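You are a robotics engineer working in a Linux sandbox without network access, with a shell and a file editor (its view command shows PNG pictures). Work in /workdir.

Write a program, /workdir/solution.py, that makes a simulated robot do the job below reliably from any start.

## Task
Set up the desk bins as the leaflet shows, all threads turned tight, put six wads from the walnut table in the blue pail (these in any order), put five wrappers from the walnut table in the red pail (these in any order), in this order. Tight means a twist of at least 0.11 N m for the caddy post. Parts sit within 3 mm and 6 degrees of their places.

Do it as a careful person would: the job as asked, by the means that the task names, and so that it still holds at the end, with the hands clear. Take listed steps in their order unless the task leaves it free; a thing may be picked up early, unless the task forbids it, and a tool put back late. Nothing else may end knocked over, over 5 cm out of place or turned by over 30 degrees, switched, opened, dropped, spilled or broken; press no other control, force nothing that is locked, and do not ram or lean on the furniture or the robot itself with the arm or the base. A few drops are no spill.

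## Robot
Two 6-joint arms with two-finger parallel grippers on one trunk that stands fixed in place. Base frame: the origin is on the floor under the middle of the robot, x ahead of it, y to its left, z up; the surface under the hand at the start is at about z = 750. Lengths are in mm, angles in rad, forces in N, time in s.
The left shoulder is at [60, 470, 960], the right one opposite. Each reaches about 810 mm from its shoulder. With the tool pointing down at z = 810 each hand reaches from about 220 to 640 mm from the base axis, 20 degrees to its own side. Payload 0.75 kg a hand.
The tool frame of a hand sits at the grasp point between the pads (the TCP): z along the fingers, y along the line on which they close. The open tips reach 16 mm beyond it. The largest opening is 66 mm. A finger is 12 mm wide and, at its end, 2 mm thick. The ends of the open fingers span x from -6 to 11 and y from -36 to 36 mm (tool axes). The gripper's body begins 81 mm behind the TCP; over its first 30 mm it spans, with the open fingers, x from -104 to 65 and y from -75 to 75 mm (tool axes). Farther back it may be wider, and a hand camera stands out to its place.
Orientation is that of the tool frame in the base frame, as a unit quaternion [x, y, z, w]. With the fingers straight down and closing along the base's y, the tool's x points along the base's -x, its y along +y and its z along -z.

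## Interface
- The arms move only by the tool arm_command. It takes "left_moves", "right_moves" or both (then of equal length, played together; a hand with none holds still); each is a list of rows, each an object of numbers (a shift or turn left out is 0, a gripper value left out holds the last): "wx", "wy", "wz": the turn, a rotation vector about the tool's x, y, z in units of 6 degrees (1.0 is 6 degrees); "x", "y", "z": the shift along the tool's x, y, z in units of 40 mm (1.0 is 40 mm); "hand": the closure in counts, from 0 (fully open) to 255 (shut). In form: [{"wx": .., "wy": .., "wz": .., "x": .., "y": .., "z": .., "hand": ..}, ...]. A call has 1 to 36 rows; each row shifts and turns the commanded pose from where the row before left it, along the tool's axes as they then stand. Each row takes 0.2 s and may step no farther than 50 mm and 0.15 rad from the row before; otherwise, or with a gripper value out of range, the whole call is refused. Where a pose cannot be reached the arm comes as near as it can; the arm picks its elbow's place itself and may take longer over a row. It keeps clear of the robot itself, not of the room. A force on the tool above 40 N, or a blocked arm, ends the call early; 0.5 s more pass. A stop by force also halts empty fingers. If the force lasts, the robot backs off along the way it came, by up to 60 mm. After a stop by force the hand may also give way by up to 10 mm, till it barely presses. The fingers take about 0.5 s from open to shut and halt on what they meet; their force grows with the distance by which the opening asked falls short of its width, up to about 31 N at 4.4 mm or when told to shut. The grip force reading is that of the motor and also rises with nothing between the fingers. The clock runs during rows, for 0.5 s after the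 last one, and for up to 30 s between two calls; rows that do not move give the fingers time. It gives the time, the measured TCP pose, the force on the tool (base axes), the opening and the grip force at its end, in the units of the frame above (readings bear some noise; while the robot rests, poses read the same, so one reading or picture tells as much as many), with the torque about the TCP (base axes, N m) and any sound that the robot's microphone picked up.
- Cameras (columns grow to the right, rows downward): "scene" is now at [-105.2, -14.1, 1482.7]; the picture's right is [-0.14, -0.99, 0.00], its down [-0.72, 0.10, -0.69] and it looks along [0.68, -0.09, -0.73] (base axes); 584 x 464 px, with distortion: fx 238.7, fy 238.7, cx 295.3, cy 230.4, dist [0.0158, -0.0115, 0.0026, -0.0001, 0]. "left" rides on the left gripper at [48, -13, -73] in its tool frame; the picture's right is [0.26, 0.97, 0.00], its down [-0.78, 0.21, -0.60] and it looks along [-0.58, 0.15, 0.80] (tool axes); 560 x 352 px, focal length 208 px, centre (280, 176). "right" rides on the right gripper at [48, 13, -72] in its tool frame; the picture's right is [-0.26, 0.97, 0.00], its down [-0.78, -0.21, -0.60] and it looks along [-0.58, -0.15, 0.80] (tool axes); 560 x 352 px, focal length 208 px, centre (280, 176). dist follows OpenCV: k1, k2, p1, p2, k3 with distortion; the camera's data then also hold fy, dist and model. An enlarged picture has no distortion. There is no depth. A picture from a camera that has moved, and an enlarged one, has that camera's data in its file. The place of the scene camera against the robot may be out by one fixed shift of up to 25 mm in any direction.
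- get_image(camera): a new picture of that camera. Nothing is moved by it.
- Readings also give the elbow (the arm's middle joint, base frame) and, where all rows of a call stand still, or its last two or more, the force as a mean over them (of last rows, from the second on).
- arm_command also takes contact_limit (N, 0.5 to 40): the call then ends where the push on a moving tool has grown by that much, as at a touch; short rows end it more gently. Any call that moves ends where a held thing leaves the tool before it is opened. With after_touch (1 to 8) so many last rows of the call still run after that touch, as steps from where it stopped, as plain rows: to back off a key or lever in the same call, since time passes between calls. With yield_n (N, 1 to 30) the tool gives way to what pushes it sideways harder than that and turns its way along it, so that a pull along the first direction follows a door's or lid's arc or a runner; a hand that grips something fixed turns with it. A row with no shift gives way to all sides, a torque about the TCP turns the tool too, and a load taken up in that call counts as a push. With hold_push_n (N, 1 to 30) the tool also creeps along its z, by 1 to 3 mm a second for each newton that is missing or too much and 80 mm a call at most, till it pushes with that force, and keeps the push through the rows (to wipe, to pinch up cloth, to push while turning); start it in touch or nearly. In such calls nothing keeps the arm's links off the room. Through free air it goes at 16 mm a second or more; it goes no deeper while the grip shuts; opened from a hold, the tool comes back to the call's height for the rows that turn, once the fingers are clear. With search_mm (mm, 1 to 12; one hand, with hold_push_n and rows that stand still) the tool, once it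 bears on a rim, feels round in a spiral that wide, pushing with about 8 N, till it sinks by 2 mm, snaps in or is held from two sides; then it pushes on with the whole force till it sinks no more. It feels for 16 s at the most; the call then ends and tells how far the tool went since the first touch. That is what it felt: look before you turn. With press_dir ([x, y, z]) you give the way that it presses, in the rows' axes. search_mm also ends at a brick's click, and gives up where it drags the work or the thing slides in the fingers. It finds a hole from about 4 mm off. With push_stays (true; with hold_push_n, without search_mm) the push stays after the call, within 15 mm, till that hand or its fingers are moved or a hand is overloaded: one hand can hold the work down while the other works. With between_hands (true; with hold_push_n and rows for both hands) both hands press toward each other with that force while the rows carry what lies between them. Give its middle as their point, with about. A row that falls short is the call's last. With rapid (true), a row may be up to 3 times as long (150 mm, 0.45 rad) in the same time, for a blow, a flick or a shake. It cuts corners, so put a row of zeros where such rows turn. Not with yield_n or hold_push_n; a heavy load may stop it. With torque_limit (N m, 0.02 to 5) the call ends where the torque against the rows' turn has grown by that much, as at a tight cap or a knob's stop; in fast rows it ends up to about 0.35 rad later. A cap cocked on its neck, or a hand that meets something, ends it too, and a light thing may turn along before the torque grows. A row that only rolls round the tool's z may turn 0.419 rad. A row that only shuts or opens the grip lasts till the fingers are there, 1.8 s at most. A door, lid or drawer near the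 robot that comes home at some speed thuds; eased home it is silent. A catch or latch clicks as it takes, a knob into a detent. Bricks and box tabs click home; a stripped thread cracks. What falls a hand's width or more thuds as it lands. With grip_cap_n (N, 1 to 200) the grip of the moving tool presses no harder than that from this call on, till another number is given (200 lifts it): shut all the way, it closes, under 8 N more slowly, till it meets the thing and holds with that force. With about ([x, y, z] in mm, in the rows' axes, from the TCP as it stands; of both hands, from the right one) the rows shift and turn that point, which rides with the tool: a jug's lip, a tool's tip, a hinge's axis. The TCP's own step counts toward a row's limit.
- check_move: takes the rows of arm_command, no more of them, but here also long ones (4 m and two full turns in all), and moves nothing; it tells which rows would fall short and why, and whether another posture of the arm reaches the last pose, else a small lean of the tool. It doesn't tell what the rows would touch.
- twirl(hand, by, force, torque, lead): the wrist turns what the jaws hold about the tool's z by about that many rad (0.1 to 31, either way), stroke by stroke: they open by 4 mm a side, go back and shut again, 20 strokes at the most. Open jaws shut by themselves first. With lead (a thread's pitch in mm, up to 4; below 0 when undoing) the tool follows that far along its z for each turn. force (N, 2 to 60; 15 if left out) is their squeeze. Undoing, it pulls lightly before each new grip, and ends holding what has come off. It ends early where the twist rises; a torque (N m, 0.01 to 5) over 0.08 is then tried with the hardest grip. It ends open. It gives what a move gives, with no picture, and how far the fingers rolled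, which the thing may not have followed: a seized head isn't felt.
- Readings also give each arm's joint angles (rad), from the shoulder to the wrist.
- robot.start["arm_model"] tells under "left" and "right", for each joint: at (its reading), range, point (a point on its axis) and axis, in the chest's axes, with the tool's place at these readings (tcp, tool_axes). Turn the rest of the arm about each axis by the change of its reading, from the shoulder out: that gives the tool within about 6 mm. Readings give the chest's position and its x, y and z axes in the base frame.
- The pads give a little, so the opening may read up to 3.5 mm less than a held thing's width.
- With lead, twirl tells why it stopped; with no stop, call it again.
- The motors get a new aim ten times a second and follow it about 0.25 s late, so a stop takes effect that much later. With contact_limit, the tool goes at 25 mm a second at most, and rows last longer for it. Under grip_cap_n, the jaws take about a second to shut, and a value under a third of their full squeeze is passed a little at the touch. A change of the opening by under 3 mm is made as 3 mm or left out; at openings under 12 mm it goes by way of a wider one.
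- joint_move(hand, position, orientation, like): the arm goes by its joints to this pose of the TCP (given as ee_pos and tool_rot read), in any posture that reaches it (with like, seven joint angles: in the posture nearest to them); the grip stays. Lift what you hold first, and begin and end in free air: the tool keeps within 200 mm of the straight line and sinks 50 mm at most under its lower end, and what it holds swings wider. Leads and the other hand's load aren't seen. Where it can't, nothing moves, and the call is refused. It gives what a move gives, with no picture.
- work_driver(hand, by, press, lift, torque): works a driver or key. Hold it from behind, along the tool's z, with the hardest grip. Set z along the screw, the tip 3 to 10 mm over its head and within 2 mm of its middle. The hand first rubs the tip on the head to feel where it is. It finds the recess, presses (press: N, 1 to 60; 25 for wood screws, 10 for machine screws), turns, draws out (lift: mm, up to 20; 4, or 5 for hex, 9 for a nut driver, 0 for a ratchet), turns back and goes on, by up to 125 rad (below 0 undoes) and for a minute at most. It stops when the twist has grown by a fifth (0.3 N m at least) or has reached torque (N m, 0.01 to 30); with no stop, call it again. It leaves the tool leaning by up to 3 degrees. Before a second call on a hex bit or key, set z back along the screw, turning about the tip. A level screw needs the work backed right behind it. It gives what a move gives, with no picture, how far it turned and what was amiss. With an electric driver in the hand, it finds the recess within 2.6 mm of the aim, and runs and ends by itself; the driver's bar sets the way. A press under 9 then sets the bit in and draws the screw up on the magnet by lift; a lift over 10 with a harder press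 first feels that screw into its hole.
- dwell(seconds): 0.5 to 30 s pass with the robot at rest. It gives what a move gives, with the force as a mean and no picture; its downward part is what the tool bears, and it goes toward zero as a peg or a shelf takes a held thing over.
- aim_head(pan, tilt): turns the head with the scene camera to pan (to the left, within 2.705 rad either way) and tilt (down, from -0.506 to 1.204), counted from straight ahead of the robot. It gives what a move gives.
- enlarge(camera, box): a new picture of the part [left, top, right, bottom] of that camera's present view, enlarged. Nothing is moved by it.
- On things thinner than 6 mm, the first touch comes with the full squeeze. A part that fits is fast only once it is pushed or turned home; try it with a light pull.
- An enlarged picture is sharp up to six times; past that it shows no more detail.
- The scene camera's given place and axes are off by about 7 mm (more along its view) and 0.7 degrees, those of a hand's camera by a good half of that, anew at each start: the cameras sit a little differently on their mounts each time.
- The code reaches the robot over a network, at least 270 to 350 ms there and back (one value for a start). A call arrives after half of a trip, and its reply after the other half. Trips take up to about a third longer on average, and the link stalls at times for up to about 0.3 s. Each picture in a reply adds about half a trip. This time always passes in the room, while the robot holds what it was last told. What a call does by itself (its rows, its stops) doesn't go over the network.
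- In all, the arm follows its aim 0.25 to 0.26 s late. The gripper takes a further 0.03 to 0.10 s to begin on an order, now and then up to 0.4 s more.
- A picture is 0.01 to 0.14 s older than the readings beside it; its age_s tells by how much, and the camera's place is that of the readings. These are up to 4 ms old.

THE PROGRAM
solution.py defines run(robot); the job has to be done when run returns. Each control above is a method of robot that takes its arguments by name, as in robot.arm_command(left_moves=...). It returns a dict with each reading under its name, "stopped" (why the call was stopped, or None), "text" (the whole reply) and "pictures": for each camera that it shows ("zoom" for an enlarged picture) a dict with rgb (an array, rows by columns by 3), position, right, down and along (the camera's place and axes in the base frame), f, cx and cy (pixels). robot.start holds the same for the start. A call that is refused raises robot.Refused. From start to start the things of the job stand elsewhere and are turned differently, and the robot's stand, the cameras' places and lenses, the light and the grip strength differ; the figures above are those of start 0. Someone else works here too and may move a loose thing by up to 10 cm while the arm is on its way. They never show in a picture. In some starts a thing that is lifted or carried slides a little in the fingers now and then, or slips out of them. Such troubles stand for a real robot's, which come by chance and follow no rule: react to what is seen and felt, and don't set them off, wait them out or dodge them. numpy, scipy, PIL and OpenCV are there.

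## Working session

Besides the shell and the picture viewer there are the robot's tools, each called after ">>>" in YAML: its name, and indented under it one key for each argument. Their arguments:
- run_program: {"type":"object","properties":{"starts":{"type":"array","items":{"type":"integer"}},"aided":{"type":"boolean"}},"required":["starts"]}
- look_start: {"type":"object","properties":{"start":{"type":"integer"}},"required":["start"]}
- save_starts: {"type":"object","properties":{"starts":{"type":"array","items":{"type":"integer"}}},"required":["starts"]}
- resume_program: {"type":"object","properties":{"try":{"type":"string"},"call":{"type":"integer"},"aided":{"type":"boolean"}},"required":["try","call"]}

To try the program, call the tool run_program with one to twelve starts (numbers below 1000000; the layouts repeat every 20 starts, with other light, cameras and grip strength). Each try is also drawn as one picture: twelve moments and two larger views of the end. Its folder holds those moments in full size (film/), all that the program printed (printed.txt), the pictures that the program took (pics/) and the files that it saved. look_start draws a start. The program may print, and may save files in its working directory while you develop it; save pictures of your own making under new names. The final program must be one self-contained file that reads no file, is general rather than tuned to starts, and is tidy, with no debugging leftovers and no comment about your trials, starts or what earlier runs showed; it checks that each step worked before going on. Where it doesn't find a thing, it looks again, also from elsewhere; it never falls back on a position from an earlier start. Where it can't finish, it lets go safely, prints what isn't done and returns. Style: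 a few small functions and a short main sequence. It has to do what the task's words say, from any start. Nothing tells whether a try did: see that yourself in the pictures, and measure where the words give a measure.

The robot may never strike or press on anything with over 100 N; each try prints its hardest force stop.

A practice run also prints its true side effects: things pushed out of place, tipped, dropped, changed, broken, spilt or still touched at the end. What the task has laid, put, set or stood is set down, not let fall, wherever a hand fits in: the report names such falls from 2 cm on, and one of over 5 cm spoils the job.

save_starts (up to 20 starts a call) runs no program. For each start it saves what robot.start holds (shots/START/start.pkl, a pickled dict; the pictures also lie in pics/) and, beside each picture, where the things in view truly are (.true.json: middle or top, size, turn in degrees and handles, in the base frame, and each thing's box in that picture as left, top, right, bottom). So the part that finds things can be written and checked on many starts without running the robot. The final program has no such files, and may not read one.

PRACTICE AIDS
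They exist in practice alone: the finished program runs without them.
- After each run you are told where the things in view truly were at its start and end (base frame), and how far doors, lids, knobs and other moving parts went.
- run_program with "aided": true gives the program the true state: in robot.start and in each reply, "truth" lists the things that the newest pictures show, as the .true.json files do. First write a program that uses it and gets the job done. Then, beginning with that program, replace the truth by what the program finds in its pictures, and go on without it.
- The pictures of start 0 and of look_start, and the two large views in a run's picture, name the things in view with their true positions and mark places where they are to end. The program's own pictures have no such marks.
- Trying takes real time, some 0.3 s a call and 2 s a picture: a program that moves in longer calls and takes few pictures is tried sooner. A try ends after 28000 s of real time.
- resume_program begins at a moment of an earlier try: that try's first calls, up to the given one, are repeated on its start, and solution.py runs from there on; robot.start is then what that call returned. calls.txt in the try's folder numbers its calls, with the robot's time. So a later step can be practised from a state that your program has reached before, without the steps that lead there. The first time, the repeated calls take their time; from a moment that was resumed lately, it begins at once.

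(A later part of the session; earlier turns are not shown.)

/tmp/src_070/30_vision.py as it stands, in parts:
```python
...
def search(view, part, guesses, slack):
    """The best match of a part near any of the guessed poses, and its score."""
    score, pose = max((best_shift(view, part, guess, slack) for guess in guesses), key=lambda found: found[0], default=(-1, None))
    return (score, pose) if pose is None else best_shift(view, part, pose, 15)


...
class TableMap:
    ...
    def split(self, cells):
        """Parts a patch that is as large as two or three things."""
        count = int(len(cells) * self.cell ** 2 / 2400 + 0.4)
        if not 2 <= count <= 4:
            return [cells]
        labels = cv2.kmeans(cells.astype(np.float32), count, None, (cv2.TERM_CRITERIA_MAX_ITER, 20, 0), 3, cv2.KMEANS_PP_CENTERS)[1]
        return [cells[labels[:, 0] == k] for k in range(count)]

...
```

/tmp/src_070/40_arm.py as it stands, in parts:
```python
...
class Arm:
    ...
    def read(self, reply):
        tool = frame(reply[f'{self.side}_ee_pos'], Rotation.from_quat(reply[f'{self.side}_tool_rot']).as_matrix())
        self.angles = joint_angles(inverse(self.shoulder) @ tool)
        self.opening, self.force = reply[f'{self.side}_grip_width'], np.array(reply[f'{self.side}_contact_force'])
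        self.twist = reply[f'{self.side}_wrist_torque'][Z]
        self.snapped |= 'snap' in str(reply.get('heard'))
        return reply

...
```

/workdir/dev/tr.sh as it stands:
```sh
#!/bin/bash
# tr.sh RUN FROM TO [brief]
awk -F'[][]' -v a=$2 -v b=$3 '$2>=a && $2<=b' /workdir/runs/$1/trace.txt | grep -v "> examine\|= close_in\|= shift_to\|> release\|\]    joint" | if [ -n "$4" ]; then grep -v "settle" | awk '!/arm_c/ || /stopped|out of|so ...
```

View /tmp/m.png

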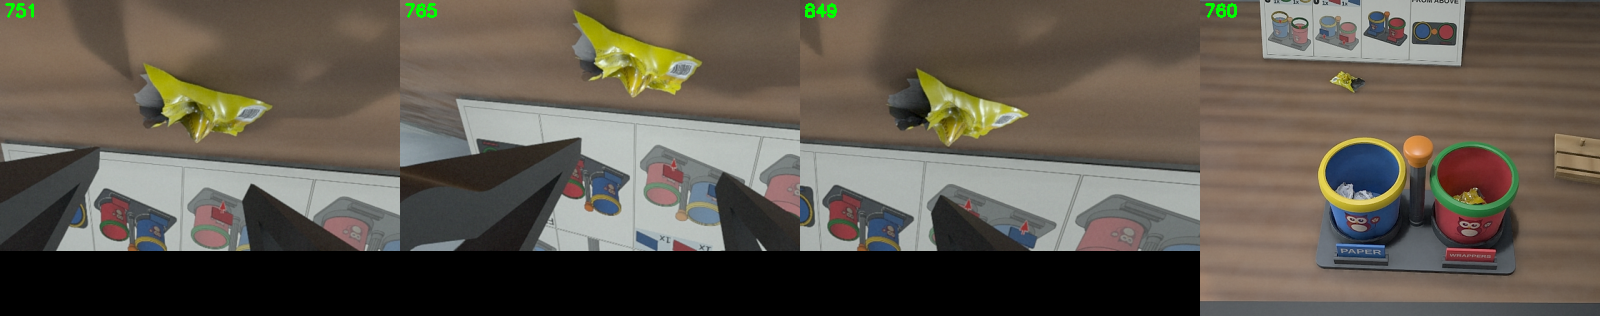

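```bash
cd /workdir && grep -h "is_down yellow" runs/070_start75/trace.txt | cut -c1-120; W=190 dev/tr.sh 070_start75 490 520 | grep -v "share 0.[0-4]" | head -50
```

```text
[504]   is_down yellow ring False 14.5<10.5 [-0.2  1.3 13.3 -1.1 -0.3 -0. ] w 7.8
[518]   is_down yellow ring False 13.9<10.5 [ 0.7  1.4 12.8 -0.8 -0.6  0.3] w 7.8
[534]   is_down yellow ring False 51.1<10.5 [ -0.3   2.9  31.3 -12.8 -12.7   0.3] w 6.4
[549]   is_down yellow ring False 12.8<10.5 [-0.5  1.8 12.7 -0.1 -0.   0.1] w 6.1
[564]   is_down yellow ring False 10.9<10.5 [-0.   1.7 10.6 -0.   0.3  0.1] w 6.1
[579]   is_down yellow ring False 12.9<10.5 [-0.4  1.3 12.3 -0.4 -0.2  0.1] w 6.1
[600]   is_down yellow ring False 12.0<10.5 [-3.3 -2.7 11.2 -0.7  0.2  0. ] w 6.1
[614]   is_down yellow ring False 10.6<10.5 [-3.3 -1.4  9.8 -0.6  0.4  0.2] w 6.1
[628]   is_down yellow ring False 12.1<10.5 [-3.4 -1.9 11.3 -0.6  0.4  0.2] w 6.1
[642]   is_down yellow ring False 12.6<10.5 [-2.3 -0.2 12.  -0.6  0.1  0.3] w 6.1
[656]   is_down yellow ring False 11.4<10.5 [-2.5 -0.8 10.8 -0.2  0.5  0.2] w 6.1
[670]   is_down yellow ring False 11.7<10.5 [-3.1 -1.4 10.6 -0.8  0.7  0.2] w 6.1
[728]   is_down yellow ring False 18.0<10.5 [ 0.1  1.6 12.3 -4.3  3.   0.2] w 8.7
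[743]   is_down yellow ring False 12.8<10.5 [ 3.2  0.3 12.   0.3  0.7  0. ] w 8.7
[758]   is_down yellow ring True 5.4<10.5 [-0.7  1.   4.9 -0.1  0.4  0.1] w 8.7
[490] arm_c l n=1 {'grip_cap_n': 200} p=[639.5 577.8 767.7] F=[-6.7 -2.1 2.6] w=8.4 T=-0.05 t=903.0
[491] arm_c l n=5 p=[639. 577.6 775.6] F=[ 2.6 1.1 -3.9] w=8.4 T=0.03 t=904.9
[491] > hook_in left <[359.1 74.6 866. ] y-92.5 t0.0> 12 (3,-3)
[491] > put_in left <[357.1 76.8 874.8] y-92.8 t8.0> 12
[492] arm_c l n=32 p=[318.5 137.8 911.3] F=[0.2 0.2 1.3] w=8.1 T=-0.01 t=912.4
[494] fit yellow ring <[358.8 93.1 910.4] y-93.2 t15.6> d [ 0.8 0.2 9.4 -6.2 -4.5 0. ] share 0.98 TRUE [358, 95, 918] y53 t16
[494] fit yellow ring <[358.8 93.1 910.4] y-95.8 t15.7> d [ 3.7 2.8 8.9 1.9 -13.6 -0. ] share 0.98 TRUE [358, 95, 918] y53 t16
[494] fit yellow ring <[358.8 93.1 910.4] y-90.7 t15.7> d [ -2. -2.5 9. -14.8 4.4 0. ] share 0.98 TRUE [358, 95, 918] y53 t16
[494] fit yellow ring <[354.9 93. 908.9] y-96.5 t11.8> d [ 2.8 5.3 6.1 11.1 -17. -0. ] share 0.62 TRUE [358, 95, 918] y53 t16
[494] fit yellow ring <[358.8 93.1 910.4] y-87.8 t15.7> d [ -4.9 -5.3 7.7 -24.3 13.6 0. ] share 0.98 TRUE [358, 95, 918] y53 t16
[496] fit caddy <[341.6 -4.6 750. ] y-92.3 t0.0> d [-0.1 0.2 -0. 0. -0. 0.2] share 0.66 TRUE [343, -5, 765] y-92 t0
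[498] fit blue pail <[358.2 75.8 758. ] y-92.3 t0.0> d [-0.7 1. 0. -0. -0. -0. ] share 0.79 TRUE [359, 76, 818] y-91 t0
[499] arm_c l n=2 p=[316.8 121.6 899.5] F=[-3. 3.9 -1. ] w=7.8 T=0.0 t=917.4
[500] arm_c l n=11 p=[318.4 120.4 899.8] F=[-0.8 0.8 0. ] w=7.8 T=0.01 t=920.5
[500] settle [-1.5 0.8 -1.6 0. -0.2 -0.3] -> [ 0.1 -0.4 -1.3 0. -0.1 0.1] 1
[500] trim [0.13, -0.2] obs [0.1, -0.12]
[501] arm_c l n=5 p=[318.4 120.8 894.7] F=[-1.9 3.1 17.3] w=7.8 T=0.02 t=922.4
[502] arm_c l n=2 p=[318.4 120.8 894.6] F=[-2.5 2.9 14.5] w=7.8 T=0.03 t=923.6
[504] fit yellow ring <[358. 77.1 888. ] y-92.7 t9.0> d [-0.3 1.3 1.6 -0.8 -0.4 0. ] share 0.98 TRUE [358, 78, 895] y53 t9
[504] is_down yellow ring False 14.5<10.5 [-0.2 1.3 13.3 -1.1 -0.3 -0. ] w 7.8
[505] arm_c l n=3 p=[318.6 121.4 899.7] F=[-1.7 3.4 -1.1] w=7.8 T=0.01 t=926.2
[506] arm_c l n=4 p=[320.3 134.1 909.3] F=[ 3.1 -4.2 -1.4] w=7.8 T=0.07 t=927.9
[508] fit yellow ring <[359.6 90.6 901.4] y-92.6 t8.0> d [-0.6 1.1 0.3 -0.4 -0.2 0. ] share 0.98 TRUE [359, 92, 909] y53 t8
[510] fit caddy <[341.6 -4.7 750. ] y-92.3 t0.0> d [ 0. -0.1 0. 0. -0. -0. ] share 0.68 TRUE [343, -5, 765] y-92 t0
[512] fit blue pail <[358.6 74.9 758. ] y-92.3 t0.0> d [-0.3 0.3 0. -0. -0. -0. ] share 0.81 TRUE [359, 75, 818] y-91 t0
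[513] arm_c l n=2 p=[316.4 121. 900.2] F=[-3.1 3.4 -0.7] w=7.8 T=-0.01 t=932.7
[514] arm_c l n=11 p=[317.3 120.4 900.7] F=[0.1 0. 0.2] w=7.8 T=0.03 t=935.8
[514] settle [-1. 1.5 -0.4 0.1 0. -0.1] -> [-0.1 0.9 0.1 0.3 -0. -0. ] 1
[514] trim [0.14, -0.2] obs [0.12, -0.21]
[515] arm_c l n=5 p=[317.8 120. 894.9] F=[-2.1 2.8 15.9] w=7.8 T=0.01 t=937.7
[516] arm_c l n=2 p=[317.8 119.8 894.8] F=[-1.7 3.8 16.4] w=7.8 T=0.0 t=939.0
[518] fit yellow ring <[358. 76.3 887.6] y-92.4 t9.0> d [ 0. 0.9 0.3 -0.5 -0.5 0. ] share 0.94 TRUE [357, 77, 896] y54 t10
[518] is_down yellow ring False 13.9<10.5 [ 0.7 1.4 12.8 -0.8 -0.6 0.3] w 7.8
[519] arm_c l n=4 p=[317.2 120.3 899.9] F=[-3.7 4. -0.9] w=7.8 T=0.02 t=941.7
[520] arm_c l n=4 p=[318.6 132. 909.7] F=[ 4.4 -4.4 -0.9] w=7.8 T=0.05 t=943.4
```

```bash
cd /workdir && cat > dev/ring.py <<'E'
import re,glob,sys,numpy as np
for f in sorted(sum((glob.glob(f'runs/{r}_*/trace.txt') for r in sys.argv[1:]),[])):
    L=open(f).read().split('\n')
    for i,l in enumerate(L):
        if re.search(r'> hook_in .* 12 ',l):
            j=next(k for k in range(i,len(L)) if 'fit' in L[k] and 'ring' in L[k])
            e=next(k for k in range(i,len(L)) if re.search(r'[=!] hook_in',L[k]))
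            g=[x for x in L[max(i-25,0):i] if '> close_in' in x]
            gr=[x for x in L[max(i-6,0):i] if 'grip_cap_n' in x]
            d=re.search(r'd \[(.*?)\] share (\S+)',L[j])
            dn=[re.search(r'(True|False) (\S+)<\S+ \[\s*(\S+)\s+(\S+)',x).groups() for x in L[i:e] if 'is_down' in x]
            print(f[5:16],l.split(']')[0][1:],L[j].split()[2][0],g[-1].split()[-1] if g else '',re.findall(r'([\d.]+) *\] F.*w=(\S+)',gr[-1])[0] if gr else '',np.array(d[1].split(),float)[2:5],d[2],' '.join(f'{a[0]}{b}({x},{y})' for a,b,x,y in dn[:3]))
E
python3 dev/ring.py 066 070
```

```text
066_start54 660 y t10.0> ('770.4', '9.1') [ 0.4 -0.5  0.4] 0.88 T6.4(0.2,-0.5)
066_start54 708 g t40.0> ('775.', '9.8') [-2.5  0.3 -0. ] 0.95 T5.9(-0.8,-0.9)
066_start56 482 y t50.0> ('769.5', '9.3') [ 0.6 -0.8 -1. ] 0.99 T5.0(0.3,0.1)
066_start56 527 g t10.0> ('772.2', '9.9') [1.3 0.2 1.2] 0.93 T5.0(0.7,-1.5)
066_start58 540 y t10.0> ('771.9', '9.0') [ 1.4 -0.5  1.1] 0.49 T6.3(0.8,0.7)
066_start58 591 g t10.0> ('768.7', '9.9') [-0.9  0.5  0.7] 0.91 F11.0(4.3,0.1) F14.1(-2.,1.7) F14.5(-1.4,2.3)
066_start60 514 y t40.0> ('768.6', '9.7') [-0.4 -0.5 -0.6] 0.94 T4.7(-1.,0.8)
066_start60 562 g t10.0> ('772.4', '9.9') [0.4 0.5 1. ] 0.93 F15.3(1.8,0.3) T7.6(-0.8,-1.)
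066_start61 543 y t30.0> ('768.7', '8.8') [-2.7  0.5  1.3] 0.34 T6.2(0.4,0.4)
066_start61 591 g t40.0> ('771.7', '8.8') [2.1 1.2 0.6] 0.35 T10.0(0.9,0.1)
066_start64 527 y t40.0> ('774.5', '9.0') [ 4.1 -1.8 -3.4] 0.74 T9.0(-0.2,0.5)
066_start64 575 g t20.0> ('771.5', '9.8') [3.9 3.9 1.4] 0.94 T5.9(-0.4,-0.8)
066_start65 513 y t20.0> ('770.2', '10.0') [-3.3  0.4 -0.2] 0.81 T5.5(1.,1.2)
066_start65 562 g t20.0> ('772.2', '9.2') [0.1 0.3 0.9] 0.88 T6.1(0.5,0.6)
066_start66 403 y t10.0> ('772.9', '9.9') [0.3 0.6 0.9] 0.98 F13.7(2.2,0.3) F12.2(2.1,0.1) F11.9(0.9,0.7)
066_start66 499 g t10.0> ('771.1', '9.7') [1.9 0.7 1.2] 0.95 T8.0(-1.,0.2)
070_start67 561 y t50.0> ('768.5', '9.2') [ 1.  -1.  -1.7] 0.98 T6.7(-1.1,1.7)
070_start67 610 g t10.0> ('772.4', '8.9') [-0.7  0.6  0.6] 0.93 T6.0(-1.7,-0.6)
070_start69 427 y t10.0> ('771.1', '10.1') [ 0.1 -0.4  0. ] 0.93 T5.3(-0.2,0.9)
070_start69 477 g t10.0> ('774.7', '9.0') [-0.1  0.3  0.5] 0.94 T3.4(-1.,-1.7)
070_start70 642 y t10.0> ('770.1', '8.9') [0.6 0.4 0.1] 0.23 T4.4(-0.7,1.3)
070_start70 690 g t10.0> ('770.8', '9.6') [0.2 0.2 0.6] 0.27 T5.7(-0.9,-1.)
070_start71 423 y t30.0> ('765.8', '8.7') [-0.3 -0.6 -0. ] 0.84 F13.6(1.8,-1.3) T5.9(0.5,0.4)
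070_start71 487 g t20.0> ('768.6', '9.9') [2.1 0.5 0.9] 0.95 T5.9(-0.4,0.8)
070_start72 414 y t40.0> ('778.', '9.6') [ 2.2 -1.  -2.2] 0.94 T6.3(-0.8,1.2)
070_start72 462 g t10.0> ('770.3', '9.6') [ 1.3 -0.1  0.7] 0.86 T6.9(-0.6,-0.9)
070_start73 502 y t10.0> ('769.1', '9.0') [ 0.8 -0.3 -0.1] 0.84 F16.4(2.4,-1.6) T6.3(0.2,-0.2)
070_start73 563 g t10.0> ('772.2', '9.8') [1.  0.8 0.7] 0.89 T7.0(0.,-0.8)
070_start75 491 y t10.0> ('767.7', '8.4') [ 0.2 -0.  -0.5] 0.46 F14.5(-0.2,1.3) F13.9(0.7,1.4) F51.1(-0.3,2.9)
070_start75 587 y   [-0.9  0.  -0.1] 0.86 F12.0(-3.3,-2.7) F10.6(-3.3,-1.4) F12.1(-3.4,-1.9)
070_start75 716 y t10.0> ('767.6', '9.0') [ 4.  -0.1  2.5] 0.95 F18.0(0.1,1.6) F12.8(3.2,0.3) T5.4(-0.7,1.)
070_start75 794 g t10.0> ('773.2', '9.6') [ 1.7  2.1 -0.5] 0.62 T7.5(-0.6,-0.1)
070_start77 384 y t10.0> ('767.9', '9.1') [ 1.8 -0.7  0.1] 1.00 T5.4(-0.1,-0.8)
070_start77 429 g t10.0> ('769.9', '9.1') [ 1.1  0.4 -0.3] 0.95 T5.9(-0.6,-1.7)
070_start79 424 y t20.0> ('775.7', '9.6') [ 0.8  0.1 -0.3] 0.98 T5.8(-1.8,1.1)
070_start79 469 g t10.0> ('769.3', '9.6') [ 1.4  0.9 -0.2] 0.91 T5.5(-1.1,-0.7)
070_start82 480 y t20.0> ('770.3', '8.8') [ 2.2 -1.  -0.4] 0.90 F11.1(-0.5,-0.) T4.3(0.7,1.)
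070_start82 540 g t10.0> ('769.9', '8.8') [0.9 0.5 0.5] 0.89 T7.2(0.3,0.)
070_start83 461 y t40.0> ('774.', '9.9') [-1.8 -0.4  1. ] 0.44 T5.6(1.,1.3)
070_start83 509 g t10.0> ('771.6', '8.7') [2.  0.9 0.7] 0.92 T5.2(-1.1,-0.2)
```

```bash
cd /workdir && cat > dev/ring2.py <<'E'
import re,glob,sys,numpy as np
num=lambda s:np.array(s.split(),float)
for f in sorted(sum((glob.glob(f'runs/{r}_*/trace.txt') for r in sys.argv[1:]),[])):
    L=open(f).read().split('\n')
    for i,l in enumerate(L):
        if re.search(r'> hook_in .* 12 ',l):
            a=num(re.search(r'<\[(.*?)\]',l)[1]);b=num(re.search(r'<\[(.*?)\]',L[i+1])[1]);u=(b-a)[:2];u/=np.linalg.norm(u);t=np.array([-u[1],u[0]])
            sh=np.array([60,470 if 'left' in l else -470]);o=(a[:2]-sh)/np.linalg.norm(a[:2]-sh)
            e=next(k for k in range(i,len(L)) if re.search(r'[=!] hook_in',L[k]))
            out=[]
            for k in range(i,e):
                if 'fit' in L[k] and 'pail' in L[k]: pail=num(re.search(r'<\[(.*?)\]',L[k])[1]);ps=re.search(r'share (\S+)',L[k])[1]
                if 'is_down' in L[k]:
                    r=re.search(r'<\[(.*?)\] y\S+ t(\S+)>',L[k-1]);p=num(r[1]);m=(p-pail)[:2]
                    out.append(f"{'T' if 'True' in L[k] else 'F'} r{m@u:+.1f} t{m@t:+.1f} z{p[2]-60*np.sin(float(r[2])*np.pi/180):.0f} p{ps}")
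            if len(out)>1 or '-a' in sys.argv: print(f[5:16],l.split(']')[0][1:],f'out r{o@u:+.1f} t{o@t:+.1f} |',' | '.join(out[:6]))
E
python3 dev/ring2.py 066 070 -a
```

```text
066_start54 660 out r-0.6 t-0.8 | T r-0.5 t-0.4 z872 p0.83
066_start54 708 out r-0.9 t-0.4 | T r+1.2 t+0.3 z872 p0.87
066_start56 482 out r-0.9 t-0.5 | T r+0.0 t-0.3 z871 p0.67
066_start56 527 out r+0.3 t+0.9 | T r+1.0 t-1.2 z870 p0.79
066_start58 540 out r+0.3 t-0.9 | T r+1.0 t+0.4 z873 p0.77
066_start58 591 out r-0.1 t+1.0 | F r+3.0 t+3.0 z876 p0.94 | F r-3.6 t-1.1 z880 p0.96 | F r-1.7 t+1.6 z879 p0.97 | F r-1.5 t-2.4 z876 p0.95 | F r-2.7 t+1.5 z879 p0.95 | T r-0.1 t+0.9 z873 p0.96
066_start60 514 out r-0.9 t-0.4 | T r+0.9 t+0.8 z871 p0.75
066_start60 562 out r-0.4 t+0.9 | F r+0.5 t+1.6 z879 p0.82 | T r-0.1 t-2.3 z872 p0.87
066_start61 543 out r-0.9 t-0.4 | T r+0.3 t-0.5 z871 p0.70
066_start61 591 out r-0.8 t+0.6 | T r+0.0 t+0.9 z875 p0.67
066_start64 527 out r-0.9 t+0.4 | T r+0.4 t-0.3 z871 p0.94
066_start64 575 out r-0.2 t+1.0 | T r+0.3 t-0.8 z871 p0.82
066_start65 513 out r-0.7 t+0.7 | T r-0.5 t-1.4 z872 p0.70
066_start65 562 out r+0.0 t+1.0 | T r+0.0 t+0.9 z872 p0.94
066_start66 403 out r+0.6 t-0.8 | F r+2.2 t+0.4 z878 p0.77 | F r+0.8 t+0.1 z878 p0.80 | F r+2.2 t+0.8 z878 p0.80 | T r-1.2 t+0.9 z872 p0.80
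066_start66 499 out r-0.5 t+0.9 | T r-0.7 t-0.8 z874 p0.92
070_start67 561 out r-0.9 t+0.3 | T r+1.8 t-0.8 z873 p0.56
070_start67 610 out r-0.4 t+0.9 | T r-0.3 t-1.8 z872 p0.84
070_start69 427 out r-0.6 t-0.8 | T r+0.9 t+0.5 z871 p0.81
070_start69 477 out r-0.4 t+0.9 | T r+1.0 t-1.7 z869 p0.81
070_start70 642 out r-1.0 t-0.2 | T r+1.5 t+0.0 z870 p0.78
070_start70 690 out r-0.7 t-0.8 | T r+0.9 t+1.0 z872 p0.80
070_start71 423 out r-0.9 t-0.4 | F r-0.4 t-0.3 z889 p0.57 | T r+2.3 t+0.5 z880 p0.79
070_start71 487 out r-0.2 t+1.0 | T r-0.9 t+0.2 z871 p0.79
070_start72 414 out r-0.8 t+0.6 | T r+1.1 t-0.9 z872 p0.46
070_start72 462 out r+0.4 t+0.9 | T r-0.4 t-1.0 z873 p0.79
070_start73 502 out r-1.0 t+0.0 | F r-2.8 t-0.8 z878 p0.76 | T r+0.6 t+1.0 z872 p0.75
070_start73 563 out r-0.4 t+0.9 | T r+0.7 t-0.4 z873 p0.83
070_start75 491 out r-1.0 t+0.1 | F r+1.1 t-0.7 z879 p0.79 | F r+1.4 t-0.5 z878 p0.81 | F r+1.3 t-2.7 z880 p0.75 | F r+0.6 t+0.2 z879 p0.60 | F r+2.3 t-2.1 z877 p0.55 | F r+1.1 t-0.6 z878 p0.66
070_start75 587 out r-0.4 t+0.9 | F r+3.7 t+3.4 z878 p0.76 | F r+4.4 t+0.1 z877 p0.79 | F r+2.3 t+0.9 z878 p0.77 | F r+2.5 t+0.9 z879 p0.81 | F r+3.3 t-0.9 z878 p0.79 | F r+4.0 t+0.4 z878 p0.78
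070_start75 716 out r+0.4 t-0.9 | F r+1.7 t+4.3 z874 p0.68 | F r+0.5 t-4.1 z878 p0.84 | T r+0.5 t+0.5 z871 p0.64
070_start75 794 out r-1.0 t+0.1 | T r+0.4 t-0.6 z874 p1.00
070_start77 384 out r-0.6 t-0.8 | T r-0.8 t-0.1 z871 p0.73
070_start77 429 out r-1.0 t-0.2 | T r+1.7 t+0.9 z872 p0.97
070_start79 424 out r-0.1 t+1.0 | T r+1.0 t-1.9 z872 p0.78
070_start79 469 out r-1.0 t-0.1 | T r+1.3 t-0.3 z871 p0.76
070_start82 480 out r-0.9 t-0.4 | F r+0.1 t+0.1 z869 p0.82 | T r+1.2 t+0.3 z870 p0.79
070_start82 540 out r-1.0 t-0.2 | T r-0.2 t+0.2 z873 p0.92
070_start83 461 out r-0.8 t+0.6 | T r-0.6 t-1.5 z872 p0.55
070_start83 509 out r-0.6 t+0.8 | T r-0.2 t-1.1 z871 p0.92
```

```bash
cd /workdir && wc -l src/* && cat src/10_geometry* src/20_shapes*
```

```text
   103 src/10_geometry.py
   134 src/20_shapes.py
   310 src/30_vision.py
   271 src/40_arm.py
   138 src/50_bench.py
   185 src/60_routes.py
   344 src/70_handling.py
    51 src/72_raking.py
    84 src/75_caddy.py
   290 src/80_steps.py
   102 src/85_litter.py
    77 src/90_main.py
  2089 total
"""Assembles the desk bins after their leaflet, then sorts the litter into them.

Lengths are in mm and angles in rad. Poses are 4x4 matrices in the base frame, with the table at
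z = TABLE. The scene camera and both arms are first calibrated on the caddy, whose shape is known.
"""
import contextlib
import itertools
from dataclasses import dataclass, replace

import cv2
import numpy as np
from scipy.optimize import least_squares
from scipy.spatial.transform import Rotation

TABLE = 750.0
DEG = np.pi / 180
X, Y, Z = 0, 1, 2
inverse = np.linalg.inv


class Trouble(Exception):
    """A step has not worked."""


# ---------------------------------------------------------------- geometry

def unit(vectors):
    return vectors / (np.linalg.norm(vectors, axis=-1, keepdims=True) + 1e-12)


def wrap(angle):
    return (angle + np.pi) % (2 * np.pi) - np.pi


def slide(x=0.0, y=0.0, z=0.0):
    """A shift; arrays give a stack of poses."""
    shift = np.stack(np.broadcast_arrays(x, y, z), -1)
    pose = np.tile(np.eye(4), shift.shape[:-1] + (1, 1))
    pose[..., :3, 3] = shift
    return pose


def spin(axis, angle):
    """A turn about X, Y or Z; an array gives a stack of poses."""
    i, j = (axis + 1) % 3, (axis + 2) % 3
    pose = np.tile(np.eye(4), np.shape(angle) + (1, 1))
    pose[..., i, i] = pose[..., j, j] = np.cos(angle)
    pose[..., j, i] = np.sin(angle)
    pose[..., i, j] = -np.sin(angle)
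    return pose


def frame(origin, axes):
    pose = slide(*origin)
    pose[:3, :3] = Rotation.from_matrix(axes).as_matrix()
    return pose


def nudged(pose, change):
    """The pose shifted by change[:3] and turned about its origin by the rotation vector change[3:]."""
    return frame(pose[:3, 3] + change[:3], Rotation.from_rotvec(change[3:]).as_matrix() @ pose[:3, :3])


def change_between(start, end):
    turn = Rotation.from_matrix(end[..., :3, :3] @ np.swapaxes(start[..., :3, :3], -1, -2))
    return np.concatenate([end[..., :3, 3] - start[..., :3, 3], turn.as_rotvec()], -1)


def apply(pose, points):
    return np.asarray(points, float) @ np.swapaxes(pose[..., :3, :3], -1, -2) + (
        pose[:3, 3] if pose.ndim == 2 else pose[..., None, :3, 3])


def on_table(x, y, yaw=0.0, lift=0.0):
    return slide(x, y, TABLE + lift) @ spin(Z, yaw)


def yaw_of(pose):
    return np.arctan2(pose[1, 0], pose[0, 0])


def tilt_of(pose):
    return np.arccos(np.clip(pose[2, 2], -1, 1))


def distance(a, b):
    return np.linalg.norm(a[..., :2, 3] - b[..., :2, 3], axis=-1)


def circle(radius, z, x=0.0, y=0.0, count=72):
    angle = np.linspace(0, 2 * np.pi, count, endpoint=False)
    return np.stack([x + radius * np.cos(angle), y + radius * np.sin(angle), np.full(count, z)], 1)


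def lathe(*profile, x=0.0, y=0.0):
    return np.vstack([circle(radius, z, x, y) for radius, z in profile])


def block(*axes):
    """All points that take one value from each axis."""
    return np.array(list(itertools.product(*axes)), float)


# ---------------------------------------------------------------- the parts of the kit

@dataclass(eq=False)
class Piece:
    """A convex piece of one colour, given by its corners.

    A flat piece with a window shows within that window, where no later piece hides it.
    The colour 'lit' stands for a grey top that is lighter than the wall below its edge;
    a 'cover' hides what is behind it, but its own outline is not relied on.
    """
    colour: str
    corners: np.ndarray
    window: np.ndarray = None
    hole: bool = False

    def moved(self, pose):
        return replace(self, corners=apply(pose, self.corners), window=None if self.window is None else apply(pose, self.window))

    def above(self, level):
        return np.maximum(self.corners, [-np.inf, -np.inf, level])


@dataclass(eq=False)
class Part:
    """Its frame lies in the middle of its foot, with z up and -y to its front.

    Tubes (x, y, middle radius, half thickness, bottom, top) are the room that a hand has to leave it.
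    The lowest mm of it, up to sunk, may be hidden by what it stands in.
    """
    name: str
    pieces: list
    tubes: list
    radius: float
    height: float
    sunk: float = 0.0
    yaws: tuple = (0.0,)

    @property
    def colour(self):
        return self.pieces[0].colour

    @property
    def corners(self):
        return np.vstack([piece.corners for piece in self.pieces])

    @property
    def round(self):
        return all(x == y == 0 for x, y, *_ in self.tubes)


WELL_X, WELL_Y, WELL_TOP, SLOT_Y, SLOT_TOP, PLATE = 80.0, 14.0, 30.0, -60.5, 21.7, 8.0


def in_any_colour(part):
    return replace(part, pieces=[replace(piece, colour='any') if piece.window is None else piece for piece in part.pieces])


def with_lit_top(corners):
    return [Piece('grey', corners), Piece('lit', corners[corners[:, 2] == corners[:, 2].max()], window=corners)]


def caddy_pieces():
    pieces = with_lit_top(np.vstack([lathe((14.8, 0), (14.8, PLATE), x=x, y=y) for x in (-135, 135) for y in (-58.8, 58.8)]))
    for x in (-WELL_X, WELL_X):
        pieces += with_lit_top(block((x - 40, x + 40), (SLOT_Y - 7.5, SLOT_Y + 7.5), (PLATE, SLOT_TOP)))
    for colour, x in (('blue', -WELL_X), ('red', WELL_X)):
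        pieces += with_lit_top(lathe((56.8, PLATE), (56.8, WELL_TOP), x=x, y=WELL_Y))
        pieces.append(Piece(colour, circle(30, PLATE + 0.4, x, WELL_Y), window=circle(51, WELL_TOP, x, WELL_Y)))
    return pieces


def caddy_tubes():
    tubes = [(x, y, 0, 42, 0, PLATE) for x in (-112, -56, 0, 56, 112) for y in (-36, 36)] + [(0, WELL_Y, 0, 5, 0, 30)]
    for x in (-WELL_X, WELL_X):
        tubes += [(x, WELL_Y, 54.5, 2.5, 0, 30)] + [(x + along, SLOT_Y, 0, 8, 0, 22) for along in (-33, -16, 0, 16, 33)]
    return tubes


def pail(colour):
    tubes = [(0, 0, 50.5, 2, 0, 45), (0, 0, 53.5, 2, 45, 85), (0, 0, 56.2, 1.8, 85, 120)]
    return Part(f'{colour} pail', [Piece(colour, lathe((46, 0), (49, 2.7), (58, 120)))], tubes, 58, 120)


def ring(colour):
    pieces = [Piece(colour, lathe((62.8, 0), (62.8, 10.3), (61, 15.5))),
              Piece(colour, circle(52.4, 15), window=circle(58, 0), hole=True)]
    return Part(f'{colour} ring', pieces, [(0, 0, 57.7, 5.3, 0, 16)], 63, 16)


def sign(colour):
    return Part(f'{colour} sign', [Piece(colour, block((-34.8, 34.8), (-2, 2), (0, 41.8)))],
                [(x, 0, 0, 2, 0, 42) for x in np.linspace(-33, 33, 9)], 35, 42, 22, tuple(np.arange(-180, 0, 10) * DEG))


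def scrap(name):
    """A piece of litter; its x is its long way."""
    length, width, height = (45, 36, 26) if name == 'wad' else (66, 40, 20)
    tubes = [(x * (length - width) / 2, 0, 0, width / 2, 0, height) for x in (-1, 1)]
    corners = block((-length / 2, length / 2), (-width / 2, width / 2), (0, height))
    return Part(name, [Piece('any', corners)], tubes, length / 2 + 3, height)


CADDY = Part('caddy', caddy_pieces(), caddy_tubes(), 165, 30, PLATE - 0.5)
POST = Part('post', [Piece('grey', lathe((10.9, 0), (10.9, 139))), Piece('grey', lathe((6, 139), (6, 151)))],
            [(0, 0, 0, 11.5, 0, 152)], 12, 152, 50)
KNOB = Part('knob', [Piece('orange', lathe((20, 18), (20, 27), (19, 29.3), (14, 32), (4, 34))),
                     Piece('orange', lathe((14, 0), (14, 18)))], [(0, 0, 0, 14, 0, 18), (0, 0, 0, 20, 18, 34)], 20, 34)
BLUE_PAIL, RED_PAIL = pail('blue'), pail('red')
YELLOW_RING, GREEN_RING = ring('yellow'), ring('green')
RING_OF = {BLUE_PAIL: YELLOW_RING, RED_PAIL: GREEN_RING}
BLUE_SIGN, RED_SIGN = SIGNS = sign('blue'), sign('red')
RACK = Part('rack', [Piece('any', block((-52, 52), (-52, 58), (0, 29)))],
            [(x, y, 0, 30, 0, 29) for x in (-24, 24) for y in (-24, 28)], 75, 29)
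RACK_FLOOR = 8.0
OWL = ((-5, 52, 13, 11, 1), (-13.3, 74.5, 9, 9.5, 1), (0.8, 74.5, 9, 9.5, 1),  # belly and eyes: degrees from the pail's front,
       (-13, 75, 4, 4.5, 0.4), (0.2, 75, 4, 4.5, 0.4))  # height, half width, half height, paleness
SEATS = {POST: slide(0, WELL_Y, 16), KNOB: slide(0, WELL_Y, 156),
         BLUE_PAIL: slide(-WELL_X, WELL_Y, PLATE), RED_PAIL: slide(WELL_X, WELL_Y, PLATE),
         YELLOW_RING: slide(-WELL_X, WELL_Y, 116), GREEN_RING: slide(WELL_X, WELL_Y, 116),
         BLUE_SIGN: slide(-WELL_X, SLOT_Y, PLATE), RED_SIGN: slide(WELL_X, SLOT_Y, PLATE)}


def hidden_foot(part):
    """How much of a part's foot may be hidden when it is in its seat."""
    return max(WELL_TOP - SEATS[part][2, 3], 0)


def assembly(mounted):
    """The caddy and the parts on it as one shape; those that have play in their seats only cover it."""
    pieces = [Piece(piece.colour if part in (POST, KNOB) else 'cover', apply(SEATS[part], piece.corners))
              for part in SEATS if part in mounted for piece in part.pieces if not piece.hole]
    return replace(CADDY, pieces=CADDY.pieces + pieces)
```

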